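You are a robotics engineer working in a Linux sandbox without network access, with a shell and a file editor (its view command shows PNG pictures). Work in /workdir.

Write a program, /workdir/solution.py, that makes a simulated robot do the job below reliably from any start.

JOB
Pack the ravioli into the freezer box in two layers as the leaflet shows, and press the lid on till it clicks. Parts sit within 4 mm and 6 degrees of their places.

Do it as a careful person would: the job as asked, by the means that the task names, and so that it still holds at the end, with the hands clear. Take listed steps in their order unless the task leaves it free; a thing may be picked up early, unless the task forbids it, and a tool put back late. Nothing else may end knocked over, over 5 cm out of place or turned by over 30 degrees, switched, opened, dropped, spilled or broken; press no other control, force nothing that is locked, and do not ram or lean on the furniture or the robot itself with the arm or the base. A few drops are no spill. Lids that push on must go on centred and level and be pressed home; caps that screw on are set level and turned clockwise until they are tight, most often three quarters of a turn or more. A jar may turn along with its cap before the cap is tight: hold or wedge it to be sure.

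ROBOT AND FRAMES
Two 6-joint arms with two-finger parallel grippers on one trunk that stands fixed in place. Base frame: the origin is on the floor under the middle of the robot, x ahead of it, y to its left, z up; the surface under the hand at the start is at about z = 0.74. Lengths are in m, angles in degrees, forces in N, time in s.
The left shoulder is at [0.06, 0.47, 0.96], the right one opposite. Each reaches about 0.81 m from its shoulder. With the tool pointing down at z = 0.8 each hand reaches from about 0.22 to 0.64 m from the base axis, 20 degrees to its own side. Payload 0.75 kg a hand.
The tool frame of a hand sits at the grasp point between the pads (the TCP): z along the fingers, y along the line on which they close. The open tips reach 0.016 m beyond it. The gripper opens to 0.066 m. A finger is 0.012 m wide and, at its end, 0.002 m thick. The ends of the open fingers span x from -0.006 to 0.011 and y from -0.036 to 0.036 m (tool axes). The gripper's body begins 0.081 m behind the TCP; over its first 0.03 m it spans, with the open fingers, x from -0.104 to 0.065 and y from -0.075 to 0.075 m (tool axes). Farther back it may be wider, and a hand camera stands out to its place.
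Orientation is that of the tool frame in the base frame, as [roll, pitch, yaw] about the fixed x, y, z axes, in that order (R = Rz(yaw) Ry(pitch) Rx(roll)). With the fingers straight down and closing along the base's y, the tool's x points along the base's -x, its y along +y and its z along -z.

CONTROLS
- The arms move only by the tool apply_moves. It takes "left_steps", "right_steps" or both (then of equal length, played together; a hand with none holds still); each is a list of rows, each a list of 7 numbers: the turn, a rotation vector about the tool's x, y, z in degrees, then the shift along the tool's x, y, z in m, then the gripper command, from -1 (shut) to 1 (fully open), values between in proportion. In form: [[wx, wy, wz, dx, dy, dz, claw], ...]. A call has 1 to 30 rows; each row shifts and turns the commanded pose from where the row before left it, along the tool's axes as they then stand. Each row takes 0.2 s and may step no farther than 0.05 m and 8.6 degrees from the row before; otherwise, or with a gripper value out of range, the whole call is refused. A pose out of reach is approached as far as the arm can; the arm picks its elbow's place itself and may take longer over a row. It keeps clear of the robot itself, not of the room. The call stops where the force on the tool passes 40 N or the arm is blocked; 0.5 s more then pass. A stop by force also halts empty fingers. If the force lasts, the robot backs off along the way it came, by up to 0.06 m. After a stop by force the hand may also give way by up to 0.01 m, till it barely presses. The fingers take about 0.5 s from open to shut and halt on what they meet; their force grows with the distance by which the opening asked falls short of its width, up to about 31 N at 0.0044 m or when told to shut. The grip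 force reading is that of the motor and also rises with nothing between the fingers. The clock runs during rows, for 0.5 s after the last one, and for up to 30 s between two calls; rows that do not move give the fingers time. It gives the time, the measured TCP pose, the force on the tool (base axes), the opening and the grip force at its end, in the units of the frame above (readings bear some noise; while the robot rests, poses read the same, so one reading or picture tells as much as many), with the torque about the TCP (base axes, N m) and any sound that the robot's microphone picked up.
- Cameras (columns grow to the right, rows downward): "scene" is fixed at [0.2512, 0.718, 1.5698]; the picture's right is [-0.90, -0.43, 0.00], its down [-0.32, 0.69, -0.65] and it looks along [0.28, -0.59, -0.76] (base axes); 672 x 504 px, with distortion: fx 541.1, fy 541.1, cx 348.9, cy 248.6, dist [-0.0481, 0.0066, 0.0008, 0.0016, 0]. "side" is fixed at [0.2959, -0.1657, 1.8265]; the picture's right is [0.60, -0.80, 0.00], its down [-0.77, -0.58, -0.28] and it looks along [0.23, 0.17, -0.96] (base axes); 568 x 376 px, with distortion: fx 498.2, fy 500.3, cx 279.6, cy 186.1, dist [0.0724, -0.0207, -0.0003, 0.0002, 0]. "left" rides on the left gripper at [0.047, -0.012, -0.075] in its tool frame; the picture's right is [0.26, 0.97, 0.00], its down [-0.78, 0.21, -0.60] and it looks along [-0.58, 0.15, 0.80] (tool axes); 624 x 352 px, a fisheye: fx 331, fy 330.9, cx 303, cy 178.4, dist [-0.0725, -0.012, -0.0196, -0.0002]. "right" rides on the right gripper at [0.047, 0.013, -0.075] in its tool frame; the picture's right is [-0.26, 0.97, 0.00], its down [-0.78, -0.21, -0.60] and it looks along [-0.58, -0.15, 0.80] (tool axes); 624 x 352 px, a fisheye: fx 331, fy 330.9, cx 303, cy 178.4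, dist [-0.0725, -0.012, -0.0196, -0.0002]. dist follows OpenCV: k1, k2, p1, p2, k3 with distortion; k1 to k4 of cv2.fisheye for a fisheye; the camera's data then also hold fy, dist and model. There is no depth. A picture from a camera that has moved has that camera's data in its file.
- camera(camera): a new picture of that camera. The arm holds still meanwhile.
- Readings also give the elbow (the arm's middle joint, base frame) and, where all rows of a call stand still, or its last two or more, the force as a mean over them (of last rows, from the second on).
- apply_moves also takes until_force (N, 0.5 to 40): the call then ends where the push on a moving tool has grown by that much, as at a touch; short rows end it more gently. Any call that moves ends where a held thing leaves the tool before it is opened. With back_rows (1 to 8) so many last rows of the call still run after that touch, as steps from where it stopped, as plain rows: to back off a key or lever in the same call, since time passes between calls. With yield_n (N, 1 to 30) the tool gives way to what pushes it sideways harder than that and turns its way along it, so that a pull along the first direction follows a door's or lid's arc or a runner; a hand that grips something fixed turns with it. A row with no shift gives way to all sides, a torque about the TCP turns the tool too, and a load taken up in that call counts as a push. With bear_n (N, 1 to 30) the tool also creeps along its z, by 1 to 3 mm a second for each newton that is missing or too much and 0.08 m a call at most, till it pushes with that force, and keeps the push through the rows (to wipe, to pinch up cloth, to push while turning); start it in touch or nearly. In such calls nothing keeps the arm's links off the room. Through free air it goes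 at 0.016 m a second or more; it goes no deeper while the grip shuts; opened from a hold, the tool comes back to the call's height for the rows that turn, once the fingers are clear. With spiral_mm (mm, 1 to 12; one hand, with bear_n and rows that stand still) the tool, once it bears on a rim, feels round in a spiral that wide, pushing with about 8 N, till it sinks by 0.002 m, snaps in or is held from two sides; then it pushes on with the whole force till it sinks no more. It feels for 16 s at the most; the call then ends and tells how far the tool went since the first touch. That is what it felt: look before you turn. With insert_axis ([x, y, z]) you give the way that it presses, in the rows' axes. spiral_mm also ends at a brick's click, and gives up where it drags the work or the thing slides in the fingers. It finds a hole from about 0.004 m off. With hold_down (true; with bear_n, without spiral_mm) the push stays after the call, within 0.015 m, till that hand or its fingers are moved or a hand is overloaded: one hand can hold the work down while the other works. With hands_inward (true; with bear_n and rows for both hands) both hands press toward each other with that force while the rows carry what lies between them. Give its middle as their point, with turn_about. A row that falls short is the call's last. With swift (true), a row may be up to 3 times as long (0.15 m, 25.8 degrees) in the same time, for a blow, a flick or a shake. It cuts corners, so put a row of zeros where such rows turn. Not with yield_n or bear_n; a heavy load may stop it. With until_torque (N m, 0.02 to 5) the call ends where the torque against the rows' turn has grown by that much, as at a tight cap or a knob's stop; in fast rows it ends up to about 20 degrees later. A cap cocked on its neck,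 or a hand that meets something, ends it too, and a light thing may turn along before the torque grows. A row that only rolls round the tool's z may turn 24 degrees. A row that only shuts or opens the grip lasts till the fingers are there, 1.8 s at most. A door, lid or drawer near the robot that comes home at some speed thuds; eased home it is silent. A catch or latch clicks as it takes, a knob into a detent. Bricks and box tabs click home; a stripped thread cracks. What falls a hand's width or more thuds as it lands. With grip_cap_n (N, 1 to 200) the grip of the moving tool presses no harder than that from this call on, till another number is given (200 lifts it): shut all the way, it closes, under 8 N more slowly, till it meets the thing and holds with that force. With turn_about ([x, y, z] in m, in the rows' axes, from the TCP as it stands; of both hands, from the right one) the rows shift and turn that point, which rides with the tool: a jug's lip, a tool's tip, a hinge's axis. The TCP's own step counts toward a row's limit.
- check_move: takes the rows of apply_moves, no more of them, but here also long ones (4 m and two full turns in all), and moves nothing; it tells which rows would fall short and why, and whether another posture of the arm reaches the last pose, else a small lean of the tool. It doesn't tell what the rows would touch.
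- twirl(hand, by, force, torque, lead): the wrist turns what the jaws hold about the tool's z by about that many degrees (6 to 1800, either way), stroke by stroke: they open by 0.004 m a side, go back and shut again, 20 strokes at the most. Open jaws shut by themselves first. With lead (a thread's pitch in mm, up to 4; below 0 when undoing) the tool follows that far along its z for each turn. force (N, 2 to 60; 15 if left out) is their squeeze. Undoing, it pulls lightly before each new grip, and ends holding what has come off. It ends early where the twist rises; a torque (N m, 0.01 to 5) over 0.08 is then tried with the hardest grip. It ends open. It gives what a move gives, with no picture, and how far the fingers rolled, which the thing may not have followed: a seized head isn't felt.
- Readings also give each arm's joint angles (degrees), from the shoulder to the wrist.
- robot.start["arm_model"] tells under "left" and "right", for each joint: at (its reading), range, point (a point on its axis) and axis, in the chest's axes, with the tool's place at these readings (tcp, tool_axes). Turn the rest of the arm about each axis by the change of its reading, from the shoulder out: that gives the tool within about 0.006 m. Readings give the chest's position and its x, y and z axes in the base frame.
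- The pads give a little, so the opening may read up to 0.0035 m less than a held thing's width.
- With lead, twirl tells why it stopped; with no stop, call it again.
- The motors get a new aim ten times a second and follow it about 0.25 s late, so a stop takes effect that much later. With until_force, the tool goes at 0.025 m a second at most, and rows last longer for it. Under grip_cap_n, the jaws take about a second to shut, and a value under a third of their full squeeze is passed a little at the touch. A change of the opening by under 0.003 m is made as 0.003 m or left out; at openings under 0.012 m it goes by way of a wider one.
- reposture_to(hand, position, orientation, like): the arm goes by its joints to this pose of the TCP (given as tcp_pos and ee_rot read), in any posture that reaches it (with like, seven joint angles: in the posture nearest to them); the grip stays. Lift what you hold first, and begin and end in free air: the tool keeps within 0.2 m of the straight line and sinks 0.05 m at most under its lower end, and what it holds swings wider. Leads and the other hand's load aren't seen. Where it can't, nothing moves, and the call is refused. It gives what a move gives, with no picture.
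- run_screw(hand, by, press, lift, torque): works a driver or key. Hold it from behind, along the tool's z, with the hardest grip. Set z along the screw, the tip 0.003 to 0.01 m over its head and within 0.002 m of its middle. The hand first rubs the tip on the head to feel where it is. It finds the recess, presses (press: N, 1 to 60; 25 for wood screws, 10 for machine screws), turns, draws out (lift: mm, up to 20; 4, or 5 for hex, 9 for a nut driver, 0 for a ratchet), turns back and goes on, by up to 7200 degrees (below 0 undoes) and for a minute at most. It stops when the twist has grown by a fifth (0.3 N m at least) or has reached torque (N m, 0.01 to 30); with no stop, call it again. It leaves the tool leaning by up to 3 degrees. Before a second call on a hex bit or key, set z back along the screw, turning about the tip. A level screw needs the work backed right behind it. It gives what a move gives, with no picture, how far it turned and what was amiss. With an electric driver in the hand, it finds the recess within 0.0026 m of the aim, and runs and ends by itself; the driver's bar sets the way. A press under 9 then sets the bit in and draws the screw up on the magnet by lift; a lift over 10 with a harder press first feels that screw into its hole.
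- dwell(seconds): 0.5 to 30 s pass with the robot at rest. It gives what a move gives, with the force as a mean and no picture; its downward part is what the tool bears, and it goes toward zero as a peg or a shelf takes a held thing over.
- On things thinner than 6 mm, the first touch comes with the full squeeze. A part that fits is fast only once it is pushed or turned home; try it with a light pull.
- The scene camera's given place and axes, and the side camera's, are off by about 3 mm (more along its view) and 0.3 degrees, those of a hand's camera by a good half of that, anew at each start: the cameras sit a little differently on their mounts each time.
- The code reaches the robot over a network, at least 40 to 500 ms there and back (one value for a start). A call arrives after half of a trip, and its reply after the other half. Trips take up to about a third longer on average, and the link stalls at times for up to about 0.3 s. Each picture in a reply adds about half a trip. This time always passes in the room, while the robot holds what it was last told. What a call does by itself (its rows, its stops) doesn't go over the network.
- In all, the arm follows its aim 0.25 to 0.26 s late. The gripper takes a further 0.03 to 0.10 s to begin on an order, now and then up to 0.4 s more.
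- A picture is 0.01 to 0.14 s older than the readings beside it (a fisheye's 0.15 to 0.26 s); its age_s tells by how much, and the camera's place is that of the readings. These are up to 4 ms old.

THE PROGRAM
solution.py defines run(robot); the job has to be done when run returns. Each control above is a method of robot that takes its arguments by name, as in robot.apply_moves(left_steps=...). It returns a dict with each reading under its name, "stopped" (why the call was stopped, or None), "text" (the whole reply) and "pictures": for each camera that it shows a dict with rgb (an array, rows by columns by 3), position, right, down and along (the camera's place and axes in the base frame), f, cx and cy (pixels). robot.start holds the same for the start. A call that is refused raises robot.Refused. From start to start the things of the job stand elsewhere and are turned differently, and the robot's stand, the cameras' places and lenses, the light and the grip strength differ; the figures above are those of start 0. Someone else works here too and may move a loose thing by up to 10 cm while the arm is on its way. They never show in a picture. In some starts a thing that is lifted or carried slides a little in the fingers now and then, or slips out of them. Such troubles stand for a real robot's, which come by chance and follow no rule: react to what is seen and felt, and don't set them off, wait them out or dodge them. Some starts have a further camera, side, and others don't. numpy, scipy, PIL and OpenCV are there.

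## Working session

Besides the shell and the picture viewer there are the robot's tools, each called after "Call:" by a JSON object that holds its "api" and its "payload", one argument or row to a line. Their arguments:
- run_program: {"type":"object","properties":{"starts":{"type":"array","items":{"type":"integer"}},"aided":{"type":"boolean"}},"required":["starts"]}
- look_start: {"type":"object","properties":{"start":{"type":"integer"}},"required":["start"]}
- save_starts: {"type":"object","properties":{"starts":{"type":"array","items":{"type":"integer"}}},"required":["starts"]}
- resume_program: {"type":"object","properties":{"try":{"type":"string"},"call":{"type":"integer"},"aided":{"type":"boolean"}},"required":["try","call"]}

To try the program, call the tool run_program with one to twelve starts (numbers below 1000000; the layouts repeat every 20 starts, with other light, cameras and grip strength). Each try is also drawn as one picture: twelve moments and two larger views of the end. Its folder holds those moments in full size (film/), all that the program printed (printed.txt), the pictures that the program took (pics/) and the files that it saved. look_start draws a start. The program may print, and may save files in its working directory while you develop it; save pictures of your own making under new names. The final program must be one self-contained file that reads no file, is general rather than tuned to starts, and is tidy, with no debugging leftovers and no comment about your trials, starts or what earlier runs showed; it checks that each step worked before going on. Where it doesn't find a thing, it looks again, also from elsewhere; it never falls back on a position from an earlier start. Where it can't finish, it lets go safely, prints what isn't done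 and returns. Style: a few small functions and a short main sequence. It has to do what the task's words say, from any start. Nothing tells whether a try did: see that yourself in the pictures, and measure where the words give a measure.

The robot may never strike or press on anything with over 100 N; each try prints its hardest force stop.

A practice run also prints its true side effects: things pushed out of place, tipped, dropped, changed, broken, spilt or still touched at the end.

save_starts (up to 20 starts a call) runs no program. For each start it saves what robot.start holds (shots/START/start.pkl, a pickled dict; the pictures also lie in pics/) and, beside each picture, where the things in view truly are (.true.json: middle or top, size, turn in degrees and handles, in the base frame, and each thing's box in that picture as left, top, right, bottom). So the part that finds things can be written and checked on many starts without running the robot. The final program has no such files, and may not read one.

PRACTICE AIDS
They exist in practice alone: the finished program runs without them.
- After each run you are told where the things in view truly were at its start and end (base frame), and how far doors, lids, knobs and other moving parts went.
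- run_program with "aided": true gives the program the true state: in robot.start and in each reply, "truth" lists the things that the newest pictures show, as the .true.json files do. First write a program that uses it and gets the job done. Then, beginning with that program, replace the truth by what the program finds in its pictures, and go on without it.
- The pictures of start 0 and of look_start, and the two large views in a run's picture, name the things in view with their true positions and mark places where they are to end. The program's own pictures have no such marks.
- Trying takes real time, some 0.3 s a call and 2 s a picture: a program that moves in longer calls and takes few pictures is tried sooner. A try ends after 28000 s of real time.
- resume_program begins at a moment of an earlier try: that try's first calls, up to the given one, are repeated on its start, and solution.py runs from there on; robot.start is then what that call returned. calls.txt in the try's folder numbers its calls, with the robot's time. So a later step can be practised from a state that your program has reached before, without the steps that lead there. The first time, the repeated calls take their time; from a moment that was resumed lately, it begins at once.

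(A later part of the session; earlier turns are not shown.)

```bash
cd /workdir && cat src/c_arm.py src/d_skill.py
```

```text
# ---------------------------------------------------------------- arms

TIP = frame((0.0035, 0, 0.016))     # middle of the fingertips in the tool frame
WRIST = (-0.0035, 0, -0.216)        # the wrist, seen from the fingertips
REACH = 0.597                       # from shoulder to wrist
OPEN = 0.066
CLEAR_Z = 0.855                     # fingertips this high pass over everything on the board
JOINTS = [0, 1, 3, 4, 5, 6]         # those of the seven readings that move
PLAY = np.radians([0.18, 1.6, 1.0, 0.42, 0.55, 0.3])  # dead band of each joint, from its friction
ERRORS = block_diag(np.diag(np.radians([0.8, 0.6, 0.6, 1.8, 1.8, 2.2]) ** 2), doubt(1.2, 0.3))


class Trouble(Exception):
    """An attempt at a step has failed."""


class Arm:
    """One arm. Its poses are those of the fingertips.

    The offsets of its six joints and of its tool are learnt from every view, by a Kalman filter whose
    covariance also covers the poses of the box and of the part at hand.
    """

    def __init__(self, robot, side, board):
        self.robot, self.side, self.board = robot, side, board
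        model, chest = robot.start["arm_model"][side], np.array(robot.start["chest position"])
        self.zero = np.radians(model["at"])[JOINTS]
        self.points = np.array(model["point"])[JOINTS] + chest
        self.axes = [axis / norm(axis) for axis in np.array(model["axis"])[JOINTS]]
        self.tool = frame(model["tcp"] + chest, R=turn(rotvec(np.array(model["tool_axes"]).T)))
        self.shoulder = self.points[1]
        self.errors, self.covariance = np.zeros(12), block_diag(ERRORS, np.zeros((12, 12)))
        self.slack, self.claw, self.heard = np.zeros(6), 1.0, ""
        self.load = self.held = None  # the thing in the fingers, and its pose seen from them
        self.take(robot.start)
        self.mount, self.mount_errors = inv(self.forward(self.joints)[0]) @ camera_pose(robot.start["pictures"][side]), []

    def take(self, reply):
        self.reply, self.heard = reply, self.heard + (reply.get("heard") or "")
        R = Rotation.from_euler("xyz", reply[self.side + "_ee_rot"], degrees=True).as_matrix()
        self.width, self.push = reply[self.side + "_width"], reply[self.side + "_force"][2]
        self.joints = self.solve(frame(reply[self.side + "_tcp_pos"], R=R), np.radians(reply[self.side + "_joint angles"])[JOINTS])

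    @property
    def fingers(self):
        return nudged(np.eye(4), self.errors[6:]) @ TIP

    @property
    def pose(self):
        return self.forward(self.joints + self.errors[:6])[0] @ self.fingers

    @property
    def blinkered(self):
        """Whether a broad load leaves the camera only a view to the side."""
        return bool(self.load) and self.load.shape.broad

    def slopes(self, point):
        """How a point that rides with the hand changes with each of the arm's offsets."""
        T, jacobian = self.forward(self.joints + self.errors[:6])
        return lever(point - T[:3, 3]) @ np.c_[jacobian, block_diag(T[:3, :3], T[:3, :3])]

    def forward(self, joints):
        T, lines = np.eye(4), []
        for axis, point, angle in zip(self.axes, self.points, joints - self.zero):
            lines.append((T[:3, :3] @ axis, apply(T, point)))
            R = turn(axis * angle)
            T = T @ frame(point - R @ point, R=R)
        T = T @ self.tool
        axes, points = np.moveaxis(np.array(lines), 1, 0)
        return T, np.c_[np.cross(axes, T[:3, 3] - points), axes].T

    def solve(self, goal, joints):
        for _ in range(5):
            T, jacobian = self.forward(joints)
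            error = np.r_[goal[:3, 3] - T[:3, 3], rotvec(goal[:3, :3] @ T[:3, :3].T)]
            joints = joints + np.linalg.solve(jacobian, error)
        return joints

    def stretch(self, pose):
        """The way from shoulder to wrist for this pose."""
        return apply(pose, WRIST) - self.shoulder

    def twist(self, pose):
        """The roll of the wrist for this pose, in degrees."""
        return wrap(heading_of(pose) - bearing(self.stretch(pose)))

    def bend(self, pose):
        """The angle by which the fingers point below the line of the forearm for this pose, in degrees."""
        stretch = self.stretch(pose)
        dip = np.arccos(min(norm(stretch) / (REACH + 0.009), 1)) - np.arcsin(stretch[2] / norm(stretch))
        return np.degrees(np.arcsin(-np.r_[np.sin(dip) * stretch[:2] / norm(stretch[:2]), np.cos(dip)] @ pose[:3, 2]))

    def strain(self, *poses):
        """0 where the poses are easy; over 1 where one is too far, or has the wrist too twisted or too straight."""
        return max(max((norm(self.stretch(pose)) - REACH + 0.05) / 0.045, (abs(self.twist(pose)) - 130) / 31,
                       (25 - self.bend(pose)) / 22, 0) for pose in poses)

    def path(self, start, goal, speed):
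        """An eased straight path, a pose a row, that turns the wrist the way round that it can go."""
        swing = self.twist(goal) - self.twist(start) + wrap(bearing(self.stretch(goal)) - bearing(self.stretch(start)))
        tilt = rotvec(start[:3, :3].T @ turn(UP * np.radians(-swing)) @ goal[:3, :3])
        way = goal[:3, 3] - start[:3, 3]
        rows = max(norm(way) / (0.2 * speed), (abs(swing) + np.degrees(norm(tilt))) / min(5.0, 50 * speed))
        count = np.arange(1, rows + (1.6 if rows > 1 else 1.01))
        steps = np.minimum(np.minimum(count, count[::-1]), 2.5)
        for t in np.cumsum(steps) / steps.sum():
            pose = frame(start[:3, 3] + t * way, R=turn(UP * np.radians(t * swing)) @ start[:3, :3] @ turn(t * tilt))
            stretch = self.stretch(pose)
            yield frame(stretch * min(0, REACH / norm(stretch) - 1)) @ pose

    def send(self, rows, **options):
        for k in range(0, len(rows), 30):
            steps = [[float(v) for v in (*row, self.claw)] for row in rows[k:k + 30]]
            try:
                self.take(self.robot.apply_moves(**{self.side + "_steps": steps}, **options))
            except self.robot.Refused as refusal:
                raise Trouble(f"a move was refused: {refusal}") from refusal
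            if self.load and (self.width < 0.4 * self.load.shape.hold or "left the tool" in (self.reply["stopped"] or "")):
                raise Trouble(f"the {self.unload().shape.name} slipped out of the fingers")
            if self.reply["stopped"] and not options:
                raise Trouble(f"the {self.side} arm met something")

    def unload(self):
        thing, self.load = self.load, None
        thing.put(self.pose @ self.held)
        thing.span = min(thing.span, 0.06)
        return thing

    def move(self, *goals, speed=0.13, gain=1.0, **options):
        """Go through the poses; a joint that reverses is given its dead band on top. Gives the joints' overshoot."""
        rows, start, joints = [], self.pose, self.joints
        aim = self.forward(joints + self.slack * PLAY / 2)[0]
        for goal in goals:
            for pose in self.path(start, goal, speed):
                change = gain * (self.solve(pose @ inv(self.fingers), joints + self.errors[:6]) - self.errors[:6] - joints)
                joints, self.slack = joints + change, np.clip(self.slack + 22 * change / PLAY, -1, 1)
                step = inv(aim) @ (aim := self.forward(joints + self.slack * PLAY / 2)[0])
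                rows.append(np.r_[np.degrees(rotvec(step[:3, :3])), step[:3, 3]])
            start = goal
        self.send(rows, **options)
        return self.joints - joints

    def travel(self, goal):
        """Go to a pose, over the top of everything unless it is close by."""
        ends = [self.pose, goal]
        if norm((goal - self.pose)[:2, 3]) < 0.025 and abs(self.twist(goal) - self.twist(self.pose)) < 20:
            ends = []
        self.move(*[raised(T, CLEAR_Z - T[2, 3]) for T in ends if T[2, 3] < CLEAR_Z], goal)

    def miss(self, goal):
        """How far the hand is from a pose: height counts less, and a degree as much as 1.5 mm."""
        pose = self.pose
        return max(norm((goal - pose)[:3, 3] * (1, 1, 0.6)), 0.085 * norm(rotvec(pose[:3, :3].T @ goal[:3, :3])))

    def ease(self, goal, within=0.0009, tries=10):
        """Go slowly to a pose, and correct what the soft joints have left, a little less strictly each time."""
        self.move(goal, speed=0.04)
        for k in range(tries):
            if self.push > 12:
                raise Trouble(f"something holds the {self.side} hand up")
            if self.miss(goal) > within + 0.00008 * k:
                overshoot = self.move(goal, gain=0.7)
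                self.slack = np.clip(self.slack - 2 * overshoot / PLAY, -1, 1)

    def grip(self, opening, **options):
        self.claw = 2 * opening / OPEN - 1 if opening < OPEN - 0.005 else 1
        self.send(np.zeros((2, 6)), **options)

    def view(self):
        time.sleep(0.3)  # a picture is older than its readings, so the arm must have been at rest
        picture = self.robot.camera(camera=self.side)["pictures"][self.side]
        self.joints = self.solve(camera_pose(picture) @ inv(self.mount), self.joints)
        self.covariance[:12, :12] += 0.0003 * ERRORS
        if self.width > OPEN - 0.001:
            self.mount_errors += mount_error(View(picture, self.mount), self.width)
        view = hand_view(picture, frame(np.median(self.mount_errors or [(0, 0, 0)], axis=0)) @ self.mount, self.width)
        view.pose = self.pose @ inv(TIP) @ view.pose
        return view


def hand_view(picture, mount, width):
    """A view in the tool frame. Dark patches count as unseen only at the fingers and the lens's rim."""
    view = View(picture, mount)
    finger = np.array([*product((-3, 11), (-1, 3), [17]), *product((-48, 36), (-1, 85), [-64])]) / 1000 + (0, width / 2, 0)
    rows, columns = np.indices(view.unseen.shape)
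    rim = np.hypot(columns - picture["cx"], rows - picture["cy"]) > 0.9 * picture["f"]
    view.unseen &= rim | view.cover([finger, finger * (1, -1, 1)], np.eye(4))
    return view


def mount_error(view, width):
    """How far the camera sits off its place, from the open fingertips in a view in the tool frame; [] if unclear."""
    corners, tips = np.array([(0.0085, -width / 2, 0.016), (0.0085, width / 2, 0.016)]), []
    for corner, pixel in zip(corners, view.project(corners)):
        outward = view.project(corner + np.array([3, -3 * np.sign(corner[1]), 10]) * 1e-4) - pixel
        patch = cv2.getRectSubPix(view.rgb.max(2), (45, 45), tuple(pixel))
        dark, light = np.percentile(patch, [3, 50])
        spots = np.argwhere(patch < dark + 0.35 * (light - dark))[:, ::-1] - 22
        if light < 2 * dark or not len(spots):
            return []
        tips.append(pixel + spots[np.argsort(spots @ outward)[-3:]].mean(0) + 0.7 * outward / norm(outward))
    found = least_squares(lambda error: (view.project(corners - error) - tips).ravel(), np.zeros(3), method="lm")
    return [found.x] if found.cost < 3 and norm(found.x @ view.pose[:3, :3] / (0.006, 0.006, 0.014)) < 1 else []


# ---------------------------------------------------------------- finding, taking and setting down

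TOLERANCE = 0.0035  # the most that a part may be seen off its place


class Thing:
    """A thing of the job, with the pose where an arm has seen it last, and how far from there to search."""

    def __init__(self, arm, shape, pose, span=0.15):
        self.arm, self.shape, self.span, self.failed_grasps = arm, shape, span, []
        self.slot = np.s_[12:18] if shape is BOX else np.s_[18:24]
        self.put(pose)

    def floor(self, pose):
        return BOARD_Z if inset(self.arm, pose) > 0 else TABLE_Z

    def lies_flat(self, pose):
        return inset(self.arm, pose) > (0.03 if self.shape.round else 0)

    def may_be_at(self, pose):
        return True

    def put(self, pose, arm=None):
        """Note that the thing is now about here, and which arm is to see to it."""
        self.arm, self.seen, self.vagueness = arm or self.arm, False, np.inf
        self.pose, self.arm.covariance = self.afresh(pose)

    def afresh(self, pose):
        """The resting pose and the filter's covariance if the thing has newly come about here."""
        flat, covariance = self.lies_flat(pose), self.arm.covariance.copy()
        covariance[self.slot] = covariance[:, self.slot] = 0
        tilt = 0.15 if flat else 12 if self.shape.round else 2
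        covariance[self.slot, self.slot] = doubt((12, 12, 0.6 if flat else 6), (tilt, tilt, 5))
        return frame((*pose[:2, 3], self.floor(pose)), yaw_of(pose)), covariance

    def shaken(self):
        """The filter's covariance if the thing has been bumped."""
        covariance = self.arm.covariance.copy()
        covariance[self.slot, self.slot] += doubt((4, 4, 2), (8, 8, 2)) if self.shape.round else doubt((4, 4, 0), (0, 0, 2))
        return covariance

    def spot(self, view, span, turns):
        """Measure the thing where it was, or else within the span. Tells whether it is seen."""
        arm, tries, unsure = self.arm, [], 0 if self.seen else 0.12
        others = filter(self.may_be_at, candidates(view, self.shape, self.afresh(self.pose)[0], span, turns))
        for guess, covariance, handicap in chain([(self.pose, arm.covariance, unsure), (self.pose, self.shaken(), unsure + 0.06)],
                                                 ((*self.afresh(other), 0.15) for other in islice(others, 8))):
            slopes = np.c_[-arm.slopes(guess[:3, 3]), np.eye(24)[self.slot, 12:]]
            prior = slopes @ covariance @ slopes.T + (doubt(2.5, 0.8) if arm.blinkered else doubt(0.3, 0.2))
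            found = fit(view, self.shape, guess, prior)
            likely = found.change[:3] @ inv(prior[:3, :3]) @ found.change[:3] < 16 and self.may_be_at(found.pose)
            if likely and found.share > 0.28 + 2.2 * handicap and norm((found.pose - self.pose)[:2, 3]) < 1.3 * span[0]:
                gain = covariance @ slopes.T @ inv(prior)
                tries.append((found.share - handicap, guess, gain @ found.change, np.trace(found.doubt[:2, :2]) ** 0.5,
                              covariance - gain @ (prior - found.doubt) @ gain.T))
                if tries[-1][0] > 0.72:
                    break
        if tries:
            _, guess, change, self.vagueness, arm.covariance = max(tries, key=lambda entry: entry[0])
            self.pose, self.seen, arm.errors = nudged(guess, change[self.slot]), True, arm.errors + change[:12]
        return bool(tries)


class Part(Thing):
    """A thing that has its place in or on the box."""

    def __init__(self, shape, pose, box, place, span=0.13):
        self.box, self.place, self.packed = box, place, False
        self.tolerance = 0.0017 if shape.round else TOLERANCE
        super().__init__(box.arm, shape, pose, span)

    def inside(self, pose):
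        return (abs(apply(inv(self.box.pose), pose[:3, 3])) < BOX.size / 2)[:2].all()

    def floor(self, pose):
        return self.box.pose[2, 3] + self.place[2, 3] if self.inside(pose) else super().floor(pose)

    def lies_flat(self, pose):
        """A divider may stick in its guides."""
        return super().lies_flat(pose) and not (self.shape.thin and self.inside(pose))

    def may_be_at(self, pose):
        """What lies elsewhere in the box is packed already."""
        return not self.inside(pose) or gap(self.shape, pose, self.pose) < 0.028

    def is_home(self):
        off = inv(self.box.pose @ self.place) @ self.pose
        note("misfit", self.shape.name, show(off))
        shift = off[:2, 3] * (0.5 if self.shape.thin else 1, 1)  # the guides hide a divider's ends
        askew = not self.shape.round and abs(wrap(yaw_of(off), 180)) > 4
        return norm(shift) < self.tolerance and abs(off[2, 3]) < 0.003 and norm(off[:2, 2]) < 0.07 and not askew


def gap(shape, pose, other):
    """How far the corners of a thing lie apart between two poses."""
    corners = np.zeros((1, 3)) if shape.round else shape.parts[0]
    return norm(apply(pose, corners) - apply(other, corners), axis=1).max()


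def find_board(robot):
    """The board's pose from the first pictures, or else from new ones; None if no camera shows it."""
    for again, name in product((False, True), ("scene", "side", "left", "right")):
        if name in robot.start["pictures"]:
            reply = robot.camera(camera=name) if again else robot.start
            view, tilt = View(reply["pictures"][name]), 3 if name in ("left", "right") else 0.3
            guesses = candidates(view, BOARD, frame((0.47, 0, BOARD_Z)), (0.2, 0.3), range(-21, 22, 3), 0.008)
            fits = [fit(view, BOARD, guess, doubt((20, 20, 4), (tilt, tilt, 3))) for guess in islice(guesses, 4)]
            if fits and (best := max(fits, key=lambda found: found.share)).share > 0.5:
                return frame((*best.pose[:2, 3], BOARD_Z), yaw_of(best.pose))
    return None


def inset(arm, pose):
    """How far a place lies inside the edge of the board."""
    return (BOARD.size / 2 - abs(apply(inv(arm.board), pose[:3, 3])))[:2].min()


def look(arm):
    """A view from the hand. What the hand holds is measured in it, and then left out."""
    view = arm.view()
    if arm.load:
        camera, view.pose, reach = view.pose, inv(arm.pose) @ view.pose, lever(arm.held[:3, 3])
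        firm, slid = (fit(view, arm.load.shape, arm.held, reach @ spread @ reach.T)
                      for spread in (doubt((0.8, 0.3, 0.6), (0.2, 0.5, 0.2)), doubt((4, 0.5, 4), (0.5, 8, 0.5))))
        arm.held, view.pose = (slid if slid.share > max(firm.share + 0.08, 0.35) else firm).pose, camera
        view.hide(arm.load.shape, arm.pose @ arm.held)
    return view


def look_at(arm, *things):
    """Measure anew things that should still be where they were."""
    view = look(arm)
    for thing in things:
        if not thing.spot(view, 0.55 * thing.shape.size[:2] + 0.01, range(-12, 13, 4)):
            raise Trouble(f"the {thing.shape.name} is not where it was")


def survey(arm, place, swing=0, distance=0.17):
    """Go where the hand's camera overlooks a place: ahead of it, or beside a broad thing that it holds."""
    aside, line = (-25, (-0.13, 0.26, 0.16)) if arm.blinkered else (0, distance * np.array((-0.42, 0, 0.9)))
    sight = hand_at((0, 0, 0), bearing(place[:3, 3] - arm.shoulder) + aside + swing)
    arm.travel(frame(place[:3, 3] - sight[:3, :3] @ line) @ sight)


def overlook(arm, thing, swing=0, farther=0.0):
    """Survey a thing; a thin one across its length, at its nearer end."""
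    place = thing.pose
    if thing.shape.thin:
        place = place @ frame((np.sign(apply(inv(place), arm.shoulder)[0]) * (thing.shape.size[0] / 2 - 0.04), 0, 0))
        swing += np.clip(wrap(yaw_of(place) + 90 - bearing(place[:3, 3] - arm.shoulder), 180), -45, 45)
    survey(arm, place, swing, 0.11 + 0.4 * thing.span + farther)


def find(arm, thing, again=True):
    """Search around where a thing was seen last, from several sides if need be."""
    if again:
        thing.put(thing.pose, arm)
    for swing, farther in ((0, 0), (45, 0.03), (-45, 0.03), (20, 0.1), (-20, 0.1)):
        overlook(arm, thing, swing, farther)
        if thing.spot(look(arm), (thing.span + farther,) * 2, range(-90, 90, 6)) and thing.vagueness < 0.003:
            thing.span = min(thing.span, 0.15)
            return
    thing.span = 0.3
    raise Trouble(f"the {thing.shape.name} was not found")


def approach(arm, thing, stance):
    """Bring the hand to a stance, given in the thing's frame, till it sees the thing where it expects it."""
    for _ in range(4):
        before = thing.pose
        if arm.strain(upright(before) @ stance) > 1.2:
            raise Trouble(f"the {thing.shape.name} is out of reach")
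        arm.travel(upright(before) @ stance)
        look_at(arm, thing)
        if gap(thing.shape, before, thing.pose) < 0.012:
            return
    raise Trouble(f"the {thing.shape.name} could not be located")


def easiest(arm, options):
    """Of (cost, poses, choice) options, the choice that is cheap and whose poses the arm reaches well."""
    def total(option):
        strain = arm.strain(*option[1])
        return option[0] + strain ** 2 + 100 * max(strain - 1, 0)
    return min(options, key=total)[2]


def rib_grasps(height, offsets=(0,), leans=range(-15, 31, 5)):
    """Costs and poses of the hand on an upright rib along the x of a thing."""
    return [(abs(lean) / 20, frame(yaw=end) @ hand_at((offset, 0, height), 0, lean))
            for offset, end, lean in product(offsets, (0, 180), leans)]


def reaches(arm, thing, grasps):
    return min(arm.strain(upright(thing.pose) @ grasp) for _, grasp in grasps) <= 1


def choose_grasp(arm, thing, grasps, goals=None):
    """A cheap grasp, unlike those that failed, with which the hand also gets the thing to one of the goals."""
    pose = upright(thing.pose)
    return easiest(arm, [(cost + abs(wrap(yaw_of(goal) - yaw_of(pose))) / 180 + sum(norm(grasp - old) < 0.4 for old in thing.failed_grasps),
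                          [pose @ grasp, goal @ grasp], grasp) for (cost, grasp), goal in product(grasps, goals or [pose])])


def pick(arm, thing, grasps, goals=None):
    """Close in on a thing, looking twice on the way, and grip it: a raviolo gently, and inside its flange."""
    grasp = choose_grasp(arm, thing, grasps, goals)
    approach(arm, thing, raised(grasp, 0.055))
    if thing.shape.round:
        arm.grip(0.04)
    approach(arm, thing, raised(grasp, 0.018))
    thing.failed_grasps.append(grasp)
    arm.ease(upright(thing.pose) @ grasp, 0.0015, 3)
    arm.grip(0, grip_cap_n=3 if thing.shape.round else 31)
    if not 0.5 * thing.shape.hold < arm.width < thing.shape.hold + 0.002:
        raise Trouble(f"the {thing.shape.name} was not gripped")
    thing.failed_grasps.clear()
    off = inv(arm.pose) @ thing.pose @ grasp  # the pads square the thing up, all but this much in their plane
    arm.load, arm.held = thing, frame(off[:3, 3] * (1, 0, 1), R=turn(rotvec(off[:3, :3]) * (0, 1, 0))) @ inv(grasp)
    if thing.shape.round:
        arm.held[1, 3] = 0


def lift(arm):
    arm.move(raised(arm.pose, 0.03), speed=0.04)
    look(arm)


def let_go(arm, room=0.02, rise=0.06):
    """Open by this much, draw the fingers up, and open them fully."""
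    if arm.load:
        arm.unload()
    arm.grip(arm.width + room)
    arm.move(raised(arm.pose, rise), speed=0.06)
    arm.grip(OPEN)


def set_down(arm, pose, height=None):
    """Carry the held thing to a free place, high up or at this height."""
    goal = pose @ inv(arm.held)
    if height is None:
        arm.travel(raised(goal, 0.02))
    else:
        arm.move(raised(arm.pose, height), raised(goal, height), speed=0.07)
    arm.move(goal, speed=0.04)
    let_go(arm)
```

```bash
cd /workdir && cat src/e_job.py src/f_main.py; cat e.py e2.py dev.py
```

```text
# ---------------------------------------------------------------- the steps of the job

FLOOR, SHELF_REST, SHELF_FLOOR, LID_REST, RIM = 0.004, 0.026, 0.029, 0.047, 0.054  # heights in the box
LEAN = -17  # leaning back like this, the fingers fit into a cell
LEANS = range(0, 46, 5)  # leaning forward, they reach farther


def park_lid(arm, lid):
    """Lay the lid on the table beside the board, which frees the wood in front of the right arm."""
    rests = [arm.board @ frame((-0.03, -0.545, TABLE_Z - BOARD_Z), yaw) for yaw in (0, 180)]
    if not arm.load:
        find(arm, lid)
        pick(arm, lid, rib_grasps(0.014), rests)
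    set_down(arm, easiest(arm, [(0, [rest @ inv(arm.held)], rest) for rest in rests]))


def bring_box(arm, box):
    """Carry the box by a wall to where the right hand reaches all of its cells."""
    goals = [arm.board @ frame((0.072, -0.295, 0), yaw) for yaw in (90, 270)]
    grasps = [(0.3 * cost + abs(grasp[0, 3]) / 0.06, frame(yaw=wall) @ frame((0, half, 0)) @ grasp)
              for wall, half, most in ((0, 0.065, 0.06), (180, 0.065, 0.06), (90, 0.095, 0.035), (270, 0.095, 0.035))
              for cost, grasp in rib_grasps(0.034, np.linspace(-most, most, 5), range(-15, 26, 5))]
    if not arm.load:
        find(arm, box)
        pick(arm, box, grasps, goals)
    goal = easiest(arm, [(abs(wrap(yaw_of(goal) - yaw_of(box.pose))) / 180, [goal @ inv(arm.held)], goal) for goal in goals])
    set_down(arm, goal, 0.04)
    find(arm, box)
    if norm((goal - box.pose)[:2, 3]) > 0.025:
        raise Trouble("the box did not arrive")


def take(arm, part, grasps):
    """Have a part in hand so that the hand also reaches its place. Gives that place, either way round."""
    box, places = part.box, [part.place @ frame(yaw=yaw) for yaw in (0, 180)]
    if not arm.load:
        pick(arm, part, grasps, [box.pose @ place for place in places])
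        lift(arm)
    if arm.blinkered:
        find(arm, box, again=False)
    hands = [box.pose @ place @ inv(arm.held) for place in places]
    return easiest(arm, [(abs(arm.twist(hand) - arm.twist(arm.pose)) / 360, [hand], place) for hand, place in zip(hands, places)])


def lower(arm, *goals, **options):
    """Go slowly down through the poses, and feel that nothing holds the part up."""
    arm.move(*goals, speed=0.02, **options)
    if (arm.pose - goals[-1])[2, 3] > 0.004:
        raise Trouble(f"the {arm.load.shape.name} does not go down")


def release(arm, part, room, rise):
    """Leave a part in its place, and see that it sits right. Each miss makes the check a little milder."""
    let_go(arm, room, rise)
    part.seen = True
    look_at(arm, part.box, part)
    if part.shape.thin:  # its height only shows from the side
        overlook(arm, part)
        look_at(arm, part.box, part)
    if not part.is_home():
        part.tolerance = min(part.tolerance + 0.0003, TOLERANCE)
        raise Trouble(f"the {part.shape.name} is off its place")


def draw_closer(arm, divider):
    """Take a short divider by its near end and slide it along its stand."""
    pick(arm, divider, rib_grasps(0.013, (-0.05,), range(20, 41, 5)))
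    end = np.sign(apply(inv(divider.pose), arm.pose[:3, 3])[0])
    arm.move(frame(0.044 * end * divider.pose[:3, 0]) @ arm.pose, speed=0.02)
    let_go(arm)
    look_at(arm, divider)


def fit_divider(arm, divider):
    """Lower a divider slantwise into the box, turn it in line with its guides, and slide it down them."""
    box, grasps = divider.box, rib_grasps(0.012)
    if divider.shape is SHORT:  # the fingers must fit between the long divider and the wall
        grasps = [grasp for lean in range(0, 31, 5) for grasp in rib_grasps(0.012, [lean / 5000 - 0.02], [lean])]
    if not arm.load:
        find(arm, divider)
        if divider.is_home():
            return
        if not reaches(arm, divider, grasps):
            draw_closer(arm, divider)
    slot, slants = take(arm, divider, grasps), [frame(yaw=side * (18 if divider.shape is LONG else 24)) for side in (1, -1)]

    def aim(height, change=np.eye(4)):
        return raised(slot @ change, height) @ inv(arm.held)

    slant = easiest(arm, [(0, [box.pose @ aim(0.06, slant)], slant) for slant in slants])
    approach(arm, box, frame(-0.06 * np.cross(aim(0)[:3, 1], UP)) @ aim(0.07))
    approach(arm, box, aim(0.06, slant))
    arm.ease(box.pose @ aim(0.055, slant), 0.002)
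    arm.move(box.pose @ aim(0.034, slant), box.pose @ aim(0.032), speed=0.04)
    look_at(arm, box)
    arm.ease(box.pose @ aim(0.026))
    lower(arm, box.pose @ aim(0), until_force=12)
    release(arm, divider, 0.012, 0.07)


def dome_grasps(raviolo, leans, cost=lambda hand: 0):
    """Costs and poses of the hand on a raviolo's dome, with the tips' lower corners clear of its flange."""
    hands = [hand_at(raviolo.pose[:3, 3] + UP * max(0.0075, 0.0038 + lean / 8000), heading, lean)
             for heading, lean in product(range(0, 360, 10), leans)]
    return [(cost(hand), inv(upright(raviolo.pose)) @ hand) for hand in hands]


def resting(arm, place, heading, lean):
    """The pose of the hand that has the lowest edge of the held raviolo at the height of a place."""
    hand = hand_at((0, 0, 0), heading, lean)
    return frame(place - (hand @ arm.held)[:3, 3] + UP * 0.023 * norm((hand @ arm.held)[:2, 2])) @ hand


def stock(arm):
    """The middle of the left half of the board, where the ravioli lie."""
    return arm.board @ frame((0.03, 0.31, 0))


def stand_by(arm):
    survey(arm, stock(arm), 0, 0.23)


def ferry(arm, raviolo, relay):
    """Bring a raviolo from the left half of the board to the place that both hands reach."""
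    outward = bearing(relay - arm.shoulder)

    def awkward(hand):  # at the board's edge, both fingers should be equally far from it
        depths = np.clip([inset(arm, hand @ frame((0, side, 0))) for side in (-0.035, 0.035)], -0.02, 0.02)
        lean = np.degrees(np.arcsin(-hand[2, 0]))
        return (abs(depths[0] - depths[1]) / 0.01 + abs(lean / 17 - 1) + abs(arm.twist(hand)) / 90
                + 2 * arm.strain(hand_at(relay, outward, lean)))

    if not arm.load:
        find(arm, raviolo)
        grasps = dome_grasps(raviolo, LEANS, lambda hand: abs(hand[2, 0] + 0.45) + abs(arm.twist(hand)) / 20)
        approach(arm, raviolo, raised(choose_grasp(arm, raviolo, grasps), 0.07) @ frame((0.02, 0, 0)))
        pick(arm, raviolo, dome_grasps(raviolo, LEANS, awkward))
        lift(arm)
    hands = [resting(arm, relay + UP * 0.002, outward + swing, lean) for swing, lean in product((-15, 0, 15), range(0, 46, 3))]
    goal = easiest(arm, [(6 * norm((hand @ arm.held)[:2, 2]), [hand], hand) for hand in hands])
    arm.travel(raised(goal, 0.02))
    arm.move(goal, speed=0.04)
    let_go(arm, 0.02, 0.04)
    stand_by(arm)


def cell_heading(arm, box, cell):
    """The heading, in the box's frame, at which a hand that leans back is clear of a cell's walls."""
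    corner = abs(cell[0]) > 0.031
    inward, swings = bearing(-np.sign(cell) * (corner, 1, 0)), range(-9, 10, 3) if corner else range(-30, 31, 5)
    return easiest(arm, [(abs(swing) / 18, [box.pose @ hand_at(cell, inward + swing, LEAN)], inward + swing) for swing in swings])


def cell_grasp(arm, raviolo):
    """A grasp on a raviolo that lies in a cell: high, and drawn towards the cell's middle, to clear its walls."""
    box = raviolo.box
    x, y, z = apply(inv(box.pose), raviolo.pose[:3, 3])
    cell = np.array((0.062 * round(x / 0.062), 0.032 * np.sign(y), z))
    hand = hand_at(raviolo.pose[:3, 3] + UP * 0.011, cell_heading(arm, box, cell) + yaw_of(box.pose), LEAN)
    aside = np.clip(apply(inv(hand) @ box.pose, cell)[1] / 2, -0.003, 0.003)
    return inv(upright(raviolo.pose)) @ hand @ frame((0, aside, 0))


def lay_raviolo(arm, raviolo):
    """Put a raviolo into its cell. It is let go just above the floor, so that the fingers don't drag its flange."""
    box, cell = raviolo.box, raviolo.place[:3, 3]
    heading = cell_heading(arm, box, cell)

    def aim(height):
        return resting(arm, cell + UP * height, heading, LEAN)

    if not arm.load:
        grasps = dome_grasps(raviolo, [LEAN], lambda hand: abs(wrap(heading_of(hand) - heading - yaw_of(box.pose))) / 360)
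        pick(arm, raviolo, [(0, cell_grasp(arm, raviolo))] if raviolo.inside(raviolo.pose) else grasps)
        lift(arm)
    approach(arm, box, aim(0.062 - cell[2]))
    arm.move(box.pose @ aim(0.024), speed=0.04)
    arm.ease(box.pose @ aim(0.0037))
    note("at", show(frame(-cell) @ inv(box.pose) @ arm.pose @ arm.held))
    release(arm, raviolo, 0.007, 0.065)


def pack_raviolo(left, right, raviolo):
    """Fetch a raviolo with the left hand, unless the right one has it within reach, and lay it."""
    spots = apply(left.board, [(-0.04, y, 0) for y in np.linspace(-0.1, 0.06, 17)])  # behind the dividers' stands
    relay = min(spots, key=lambda spot: max(norm(spot - left.shoulder), norm(spot - right.shoulder) + 0.045))

    def beyond():
        return not reaches(right, raviolo, dome_grasps(raviolo, [LEAN]))

    if not (left.load or right.load or beyond()):
        find(right, raviolo)
        if raviolo.is_home():
            return
    if left.load or not right.load and beyond():
        survey(right, raviolo.box.pose)
        ferry(left, raviolo, relay)
        raviolo.put(raviolo.pose, right)
    lay_raviolo(right, raviolo)


def nestle(arm, place, side, depth):
    """Dip a corner of the held part past the box's rim, inside (side 1) or outside (-1), draw it against the walls
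    and level it. Gives the part's place as the walls have shown it, with the hand's pull on them eased."""
    corner = np.sign(apply(inv(place), arm.shoulder)) * (1, 1, 0)
    pivot, rim = corner * arm.load.shape.size / 2, RIM - arm.load.place[2, 3]

    def aim(height, pull, tilt):
        tilted = frame(pivot + side * pull * corner, R=turn(tilt * np.cross(UP, corner) * np.radians((7, 5, 0))))
        return raised(place @ tilted @ frame(-pivot), rim + height) @ inv(arm.held)

    arm.travel(aim(0.02, -0.004, 1))
    look(arm)
    arm.ease(aim(0.005, -0.004, 1), 0.002, 3)
    lower(arm, aim(-depth, -0.004, 1), until_force=12)
    lower(arm, aim(-depth, 0.005, 1), aim(-depth, 0.005, 0))
    return frame((*(arm.pose @ arm.held)[:2, 3], place[2, 3]), R=place[:3, :3]) @ frame(-0.0015 * side * corner)


def fit_shelf(arm, shelf):
    """Lower the shelf onto the dividers. White on white, it is checked by how deep it goes."""
    if shelf.packed:
        return
    if not arm.load:
        find(arm, shelf)
    place = take(arm, shelf, rib_grasps(0.011))
    goal = nestle(arm, shelf.box.pose @ place, 1, 0.009) @ inv(arm.held)
    lower(arm, raised(goal, 0.008), until_force=12)
    arm.ease(raised(goal, 0.005), tries=2)
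    lower(arm, goal, until_force=12)
    shelf.packed = True
    let_go(arm, 0.012, 0.09)
    look_at(arm, shelf.box)


def close_lid(arm, lid):
    """Set the lid on the box and press it till it clicks."""
    if "snap" in arm.heard:
        return
    if not arm.load:
        find(arm, lid)
    place = take(arm, lid, rib_grasps(0.014, leans=(-5, 0, 5)))
    goal = nestle(arm, lid.box.pose @ place, -1, 0.0055) @ inv(arm.held)
    arm.move(raised(goal, -0.002), speed=0.02, until_force=6)
    for force in (19, 23, 28):
        if "snap" not in arm.heard:
            press(arm, force)
    press(arm, 2)
    if "snap" not in arm.heard:
        raise Trouble("the lid did not click")
    let_go(arm, 0.02, 0.1)


def press(arm, force):
    arm.send(np.zeros((15, 6)), bear_n=force, insert_axis=[float(v) for v in -UP @ arm.pose[:3, :3]])


# ---------------------------------------------------------------- the job

def plan(left, right):
    """The box, and the steps in their order, each as (what it is, function, arguments)."""
    def on_board(x, y):
        return right.board @ frame((x, y, 0), 90)

    def layer(height, length, width, middle, corners):
        ravioli = [Part(RAVIOLI[corners if x else middle], stock(left), box, frame((x, y, height)), 0.3)
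                   for x, y in product((0, length, -length), (-width, width))]
        return [(raviolo.shape.name, pack_raviolo, left, right, raviolo) for raviolo in ravioli]

    box = Thing(right, BOX, on_board(0.04, 0))
    lid = Part(LID, on_board(0.06, -0.26), box, frame(UP * LID_REST))
    shelf = Part(SHELF, on_board(-0.07, -0.26), box, frame(UP * SHELF_REST))
    dividers = [Part(LONG, on_board(-0.125, 0), box, frame(UP * FLOOR), 0.025),
                *(Part(SHORT, on_board(-0.08, side * 0.078), box, frame((side * 0.031, 0, FLOOR), 90), 0.025) for side in (-1, 1))]
    return box, [("room for the hands", stand_by, left), ("room for the box", park_lid, right, lid), ("box", bring_box, right, box),
                 *((divider.shape.name, fit_divider, right, divider) for divider in dividers),
                 *layer(FLOOR, 0.062, 0.032, "orange", "orange"),
                 ("shelf", fit_shelf, right, shelf),
                 *layer(SHELF_FLOOR, 0.0613, 0.0312, "pink", "green"),
                 ("lid", close_lid, right, lid)]


def rise(arm):
    """Get a hand up and clear, and open it if it is empty."""
    height = max(CLEAR_Z - arm.pose[2, 3], 0.002)
    if arm.load:
        arm.move(raised(arm.pose, height), speed=0.05)
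    elif arm.claw < 1 or height > 0.02:
        let_go(arm, 0.005, height)


def regroup(left, right, box):
    """After a trouble: get the hands out of each other's way, and see where the box is."""
    rise(left)
    rise(right)
    if not left.load:
        stand_by(left)
    if right.load is not box:
        find(right, box)


def attempt(arms, box, step, *arguments):
    """Do a step, starting it again after each trouble. Tells whether it got done."""
    for again in range(8):
        try:
            if again:
                regroup(*arms, box)
            step(*arguments)
            return True
        except Trouble as trouble:
            print(trouble)
    return False


def give_up(arm):
    """Put back what a hand holds, and get the hand clear."""
    with suppress(Trouble):
        if arm.load:
            set_down(arm, arm.load.pose)
    with suppress(Trouble):
        let_go(arm, 0.005)


def run(robot):
    board = find_board(robot)
    if board is None:
        print("Nothing is done: the board with the things was not found.")
        return
    arms = Arm(robot, "left", board), Arm(robot, "right", board)
    box, steps = plan(*arms)
    for index, (name, *step) in enumerate(steps):
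        if wanted(name) and not attempt(arms, box, *step):
            for arm in arms:
                give_up(arm)
            print("Not done:", ", ".join(name for name, *_ in steps[index:]))
            return
        mark(name)
        inbox()
    print("The box is packed and its lid has clicked.")


def wanted(name): return True
def wanted(name): return 'room' in name or 'box' in name or 'divider' in name


# ======================= dev wrapper
import pickle as _pk, time as _time, traceback as _tb, builtins as _bi
np.set_printoptions(suppress=True,linewidth=200)
class _Dev:
    n=0; truth=None; log=[]; k=0; pic_call=0; clock=0; out=[]; arm=None
def show(T): return "None" if T is None else f"{(T[:3,3]*1000).round(1)} t{np.degrees(np.cross(UP,T[:3,2]))[:2].round(1)} y{yaw_of(T):.1f}"
def showh(T): return f"{(T[:3,3]*1000).round(1)} hd {heading_of(T):.1f} lean {np.degrees(np.arcsin(-T[2,0])):.1f} roll {np.degrees(np.arcsin(T[2,1])):.1f}"
def note(*a): _Dev.out.append(' '.join(str(x) for x in a))
def say(*a): note(*a); _bi.print(f'[{_Dev.n}]',*a)
print=say
def mark(s): note(f'== {s} call {_Dev.n} clock {_Dev.clock}')
_fit=fit
def fit(view,shape,guess,prior):
    F=_fit(view,shape,guess,prior); T,sc=F[:2]
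    _Dev.log.append(dict(call=_Dev.pic_call,cam={k:v for k,v in view.picture.items() if k!='rgb'},pose=view.pose.copy(),shape=shape.name,guess=guess,prior=prior,T=T,sc=sc,truth=_Dev.truth,hidden=getattr(view,'hidden',[])[:],hv=getattr(view,'hv',None)))
    if view.pose[2,3]<0.3: note(f"   hand#{_Dev.pic_call} {shape.name} sc {sc:.2f} d{((T-guess)[:3,3]*1000).round(1)} r{np.degrees(rotvec(T[:3,:3]@guess[:3,:3].T)).round(1)}")
    return F
_hide=View.hide
def _hd(s,shape,pose): s.hidden=getattr(s,'hidden',[])+[(shape.name,pose)]; return _hide(s,shape,pose)
View.hide=_hd
_hv=hand_view
def hand_view(p,m,w):
    v=_hv(p,m,w); v.hv=(m,w); return v
_spot=Thing.spot
def _sp(s,view,*a,**k):
    n=len(_Dev.log); ok=_spot(s,view,*a,**k); E=_Dev.log[n:]; tr=''; T=s.pose
    C=[t for t in _Dev.truth or [] if s.shape.name in t['name']]
    if C:
        t=min(C,key=lambda t:norm(np.array(t['centre'][:2])-T[:2,3])); tr=f"TRUE {(np.array(t['centre'])*1000).round().astype(int)} y{t['yaw']:.0f} t{t['tilt']}"
    b=min(E,key=lambda e:norm(e['T'][:2,3]-T[:2,3])); 
    for e in E: e['chosen']=e is b
    note(f"   spot#{_Dev.pic_call} {s.shape.name} {'' if ok else 'NOT SEEN'} {show(T)} {[round(float(e['sc']),2) for e in E]} inn{((b['T']-E[0]['guess'])[:3,3]*1000).round(1)} v{s.vagueness*1000:.1f} {tr}"+(f" E{np.degrees(s.arm.errors[:6]).round(1)}" if s.shape.broad else ''))
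    return ok
Thing.spot=_sp
class _Proxy:
    def __init__(s,r): s._r=r; s.start=r.start; s.Refused=r.Refused; _Dev.truth=r.start.get('truth')
    def __getattr__(s,name):
        f=getattr(s._r,name)
        def call(*a,**k):
            r=f(*a,**k); _Dev.n+=1; _Dev.clock=r.get('clock',_Dev.clock)
            if name=='camera': _Dev.pic_call=_Dev.n; _Dev.truth=r.get('truth'); cv2.imwrite(f'p{_Dev.n:04d}.png',list(r['pictures'].values())[0]['rgb'][:,:,::-1])
            if r.get('stopped'): (note if 'as much as was asked' in r['stopped'] else say)(f"   !! call {_Dev.n} stopped: {r['stopped'][:130]}")
            for key in r:
                if 'sound' in key or 'heard' in key: say(f"   !! call {_Dev.n} {key}: {r[key]}")
            if any(w in r.get('text','').lower() for w in('sound','microphone','heard','click','thud')): note(f"   !! call {_Dev.n} text:",[l for l in r['text'].split('\n') if any(w in l.lower() for w in('sound','microphone','heard','click','thud'))])
            return r
        return call
_grip=Arm.grip
def _gr(s,w,**k):
    r=_grip(s,w,**k); note(f"   grip#{_Dev.n} {s.side} {w:.4f} {k} -> w {s.width} F {s.reply[s.side+'_gripper_force']} at {showh(s.pose)}"); return r
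Arm.grip=_gr
_move=Arm.move
def _mv(s,*g,**k):
    r=_move(s,*g,**k); note(f"      mv#{_Dev.n} {s.side[0]} to {showh(g[-1])} off {((s.pose-g[-1])[:3,3]*1000).round(1)} r{np.degrees(rotvec(s.pose[:3,:3]@g[-1][:3,:3].T)).round(1)} F{s.reply[s.side+'_force']} st {s.strain(g[-1]):.2f}"); return r
Arm.move=_mv
def tell(*names):
    for t in _Dev.truth or []:
        if any(n in t['name'] for n in names): note('   TRUE',t['name'],t['centre'],t['yaw'],'tilt',t['tilt'])
_run=run
def run(robot):
    try:
        P=_Proxy(robot); _run(P)
        if _Dev.truth: P.camera(camera='right'); note('== FINAL'); inbox()
    except Trouble as t: say('GAVE UP',t)
    except Exception: say(_tb.format_exc()[-500:])
    finally: _pk.dump(_Dev.log,open('log.pkl','wb')); say('END clock',_Dev.clock); open('dev.txt','w').write('\n'.join(_Dev.out)+'\n')
def inbox():
    T=_Dev.truth or []; B=[t for t in T if t['name']=='freezer box']
    if not B: return
    b=frame(np.array(B[0]['centre'])-UP*0.027,B[0]['yaw'])
    for t in T:
        p=apply(inv(b),t['centre'])
        if (abs(p[:2])<(0.1,0.07)).all() and t is not B[0]: note('   INBOX',t['name'],(p*1000).round(1),'tilt',t['tilt'])
    _Dev.log.append(dict(call=_Dev.pic_call,shape='final',truth=T,sc=0))
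```

```bash
cd /workdir && cat off.py; echo ------; cat t46.py; echo ------; cat t48.py; echo ------; cat ov2.py; echo -----; cat seg.sh; ls runs | tail -40
```

```text
import pickle,types,glob,time,sys
INFO=[]
def DEBUG(view,shape,points,agree,seen): INFO.append((view,shape,points,agree,seen,view.project(points)))
exec(''.join(open(f'/workdir/src/{f}.py').read() for f in ('a_geo','b_vis','c_arm')))
from mont import mont
from tr import truth
def start(s): return pickle.load(open(f'/workdir/shots/{s}/start.pkl','rb'))
def draw(view,infos,s=1):
    im=cv2.resize(view.picture['rgb'][:,:,::-1],None,fx=s,fy=s,interpolation=cv2.INTER_CUBIC)
    for _,_,P,A,S,uv in infos:
        for p,g,v in zip(uv,A,S):
            cv2.circle(im,tuple(np.round(((p+0.5)*s-0.5)*4).astype(int).clip(-99999,99999).tolist()),4,(0,255,0) if g else (0,0,255) if v else (255,0,255),-1,cv2.LINE_AA,2)
    return im[::-1,::-1].copy() if view.picture['model']=='fisheye' else im
def show(T): return f"{(T[:3,3]*1000).round(1)} tilt {np.degrees(np.cross(UP,T[:3,2]))[:2].round(1)} yaw {yaw_of(T):.1f}"
------
from ov import *
import collections
R=collections.defaultdict(list)
for d in sorted(glob.glob('runs/01[89]*')):
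    run=d[5:]; L=load(run); n=collections.Counter()
    for e in L:
        if e.get('chosen') and e['prior'][0,0]>0.008**2 and e['sc']>0.5 and n[e['shape']]<3:
            n[e['shape']]+=1
            v=view_of(run,e); F=fit(v,SH[e['shape']],e['guess'],e['prior'])
            R[e['shape']].append((round(float(np.sqrt(np.linalg.eigvalsh(F.doubt[:2,:2]).max())*1000),1),d[-3:],e['call']))
for k,v in R.items(): v.sort(); print(k,len(v),'med',v[len(v)//2][0],'top',v[-10:])
------
from ov import *
np.set_printoptions(linewidth=200,suppress=True,precision=2)
for run,call in (('022_start123',80),('022_start150',62),('022_start140',103),('022_start139',113)):
    L=load(run); e=[e for e in L if e['call']==call and 'divider' in e['shape']][0]; v=view_of(run,e)
    P,ac,st,seen=edges(v,SH[e['shape']],e['T'],3); z=apply(inv(e['T']),P)[:,2]
    for nm,sel in (('bottom',(z<0.001)&seen),('top',(z>0.021)&seen)):
        lines=v.project(P[sel])[:,None]+np.arange(-5,5.1,1)[:,None]*ac[sel][:,None]
        rgb=cv2.remap(v.rgb,lines.astype(np.float32),None,cv2.INTER_LINEAR); lg=cv2.remap(v.log.astype(np.float32),lines.astype(np.float32),None,cv2.INTER_LINEAR)
        print(run,nm,'in',rgb[:,0].mean(0).round(),'out',rgb[:,-1].mean(0).round(),'\n  blue',(lg@(-0.6,0,0.6)).mean(0),'\n  cool',(np.exp(lg)@(-0.8,0,0.8)).mean(0))
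------
"""ov2.py RUN:call RUN:call ... [xS]: overlays from several runs"""
from ov import *
sc=float(([a[1:] for a in sys.argv[1:] if a.startswith('x')] or [1])[0]); ims=[]; cache={}
for a in [a for a in sys.argv[1:] if ':' in a]:
    run,cs=a.split(':'); L=cache.setdefault(run,None) or load(run); cache[run]=L
    for c in map(int,cs.split(',')):
        E=[e for e in L if e['call']==c and 'cam' in e]
        if not E: im=cv2.imread(picfile(run,c)); im=im[::-1,::-1].copy() if im.shape[0]==352 else im; im=cv2.resize(im,None,fx=max(sc,1),fy=max(sc,1))
        else:
            best={}
            for e in E:
                key=e['shape']
                if key not in best or (e.get('chosen',0),e['sc'])>(best[key].get('chosen',0),best[key]['sc']): best[key]=e
            im=draw(view_of(run,E[-1]),[info(view_of(run,e),SH[e['shape']],e['T']) for e in best.values()],max(sc,1))
        cv2.putText(im,f'{run[-3:]}:{c}',(4,18),0,0.6,(0,255,255),2); ims.append(im)
mont(ims,'/workdir/v/a.png',min(len(ims),max(1,int(3.05/sc))),min(sc,1))
-----
#!/bin/bash
# seg.sh RUN lo hi
f=$(ls -d /workdir/runs/*$1 | tail -1)/dev.txt
awk -v lo=$2 -v hi=$3 '{ if (match($0,/#[0-9]+/)) c=substr($0,RSTART+1,RLENGTH-1)+0; if (c>=lo && c<=hi) print }' $f | sed -E 's/\[(0\.[0-9]+|1\.0), [^]]*\] inn/[\1..] inn/; s/ E\[.*//; s/^ +//; s/ roll -?0\.[01] / /; s/ t\[ ?-?0\.[01]? +-?0\.[01]? ?\]//; s/ +/ /g' | grep -v "^hand#\|^INBOX" | cut -c1-${4:-150}
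018_start126
018_start127
018_start128
018_start129
018_start130
018_start131
019_start123
019_start125
019_start132
019_start133
019_start134
019_start135
019_start136
019_start137
019_start138
019_start139
019_start140
019_start150
020_start125
020_start134
020_start136
020_start138
021_start125
021_start134
021_start136
021_start138
022_start120
022_start123
022_start132
022_start137
022_start138
022_start139
022_start140
022_start150
023_start125
023_start134
023_start136
023_start137
023_start138
023_start139
```

```bash
cd /workdir && cat ov.py; python3 t48.py; python3 ov2.py 022_start123:80 022_start150:62 022_start140:103 022_start139:113 x1.5
```

```text
"""ov.py RUN call call ...: overlay of the logged fits"""
from off import *
SH={s.name:s for s in list(globals().values())+list(RAVIOLI.values()) if isinstance(s,Shape)}
def rundir(r): return sorted(glob.glob(f'/workdir/runs/{r}*'))[-1]
def load(run):
    return pickle.load(open(rundir(run)+'/log.pkl','rb'))
def picfile(run,call):
    return f'{rundir(run)}/pics/000_scene.png' if call==0 else f'{rundir(run)}/p{call:04d}.png'
def view_of(run,e):
    pic=dict(e['cam'],rgb=cv2.imread(picfile(run,e['call']))[:,:,::-1].copy())
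    v=hand_view(pic,*e['hv']) if e.get('hv') else View(pic); v.pose=e['pose']
    for n,p in e.get('hidden',[]): v.hide(SH[n],p)
    return v
def info(v,shape,T):
    P,ac,st,seen=edges(v,shape,T,3); return (v,shape,P,st[:,4:9].max(1)>0.3,seen,v.project(P))
if __name__=='__main__':
    run=sys.argv[1]; L=load(run); ims=[]; calls=[a for a in sys.argv[2:] if not a.startswith('x')]; sc=float(([a[1:] for a in sys.argv[2:] if a.startswith('x')] or [1])[0])
    allc=sorted(int(f[-8:-4]) for f in glob.glob(rundir(run)+'/p[0-9]*.png')); sel=[]
    for c in calls: lo,hi=(c.split('-')*2)[:2] if '-' in c else (c,c); sel+=[x for x in sorted(set(allc)) if int(lo)<=x<=int(hi)]
    for c in sel:
        E=[e for e in L if e['call']==c and 'cam' in e]
        if not E: im=cv2.imread(picfile(run,c)); im=im[::-1,::-1].copy() if im.shape[0]==352 else im; im=cv2.resize(im,None,fx=max(sc,1),fy=max(sc,1))
        else:
            best={}
            for e in E:
                key=e['shape']
                if key not in best or (e.get('chosen',0),e['sc'])>(best[key].get('chosen',0),best[key]['sc']): best[key]=e
            im=draw(view_of(run,E[-1]),[info(view_of(run,e),SH[e['shape']],e['T']) for e in best.values()],max(sc,1))
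        cv2.putText(im,str(c),(4,18),0,0.6,(0,255,255),2); ims.append(im)
    mont(ims,'/workdir/v/a.png',min(len(ims),max(1,int(3.05/sc))),min(sc,1))
022_start123 bottom in [42. 45. 51.] out [80. 69. 59.] 
  blue [ 0.1   0.09  0.08  0.06  0.   -0.06 -0.11 -0.14 -0.15 -0.15 -0.15] 
  cool [ 0.04  0.04  0.03  0.02  0.   -0.03 -0.05 -0.07 -0.08 -0.08 -0.08]
022_start123 top in [45. 56. 70.] out [103.  94.  84.] 
  blue [ 0.23  0.29  0.32  0.3   0.21  0.09 -0.01 -0.07 -0.1  -0.1  -0.1 ] 
  cool [ 0.11  0.15  0.18  0.17  0.13  0.05 -0.01 -0.05 -0.07 -0.07 -0.07]
022_start150 bottom in [49. 64. 82.] out [113. 114. 110.] 
  blue [0.31 0.31 0.3  0.28 0.23 0.16 0.1  0.07 0.05 0.04 0.04] 
  cool [0.14 0.14 0.13 0.12 0.1  0.08 0.06 0.04 0.03 0.03 0.03]
022_start150 top in [ 55.  78. 104.] out [150. 150. 142.] 
  blue [0.38 0.41 0.41 0.38 0.29 0.19 0.11 0.06 0.04 0.03 0.03] 
  cool [0.2  0.23 0.25 0.24 0.2  0.15 0.09 0.05 0.03 0.03 0.02]
022_start140 bottom in [65. 74. 82.] out [102. 100.  94.] 
  blue [0.18 0.18 0.16 0.12 0.08 0.04 0.02 0.01 0.   0.   0.  ] 
  cool [ 0.08  0.08  0.07  0.06  0.04  0.02  0.01  0.    0.    0.   -0.  ]
022_start140 top in [ 61.  81. 103.] out [138. 139. 136.] 
  blue [0.33 0.38 0.41 0.38 0.3  0.19 0.11 0.06 0.04 0.04 0.04] 
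  cool [0.17 0.23 0.26 0.26 0.21 0.15 0.08 0.05 0.03 0.03 0.03]
022_start139 bottom in [54. 56. 60.] out [78. 70. 64.] 
  blue [0.19 0.19 0.17 0.14 0.1  0.06 0.04 0.02 0.02 0.02 0.02] 
  cool [0.09 0.09 0.08 0.06 0.05 0.03 0.02 0.01 0.01 0.01 0.01]
022_start139 top in [52. 63. 78.] out [105.  96.  89.] 
  blue [0.34 0.39 0.41 0.38 0.3  0.2  0.11 0.06 0.04 0.03 0.03] 
  cool [0.19 0.24 0.27 0.26 0.21 0.14 0.08 0.04 0.02 0.02 0.02]
```

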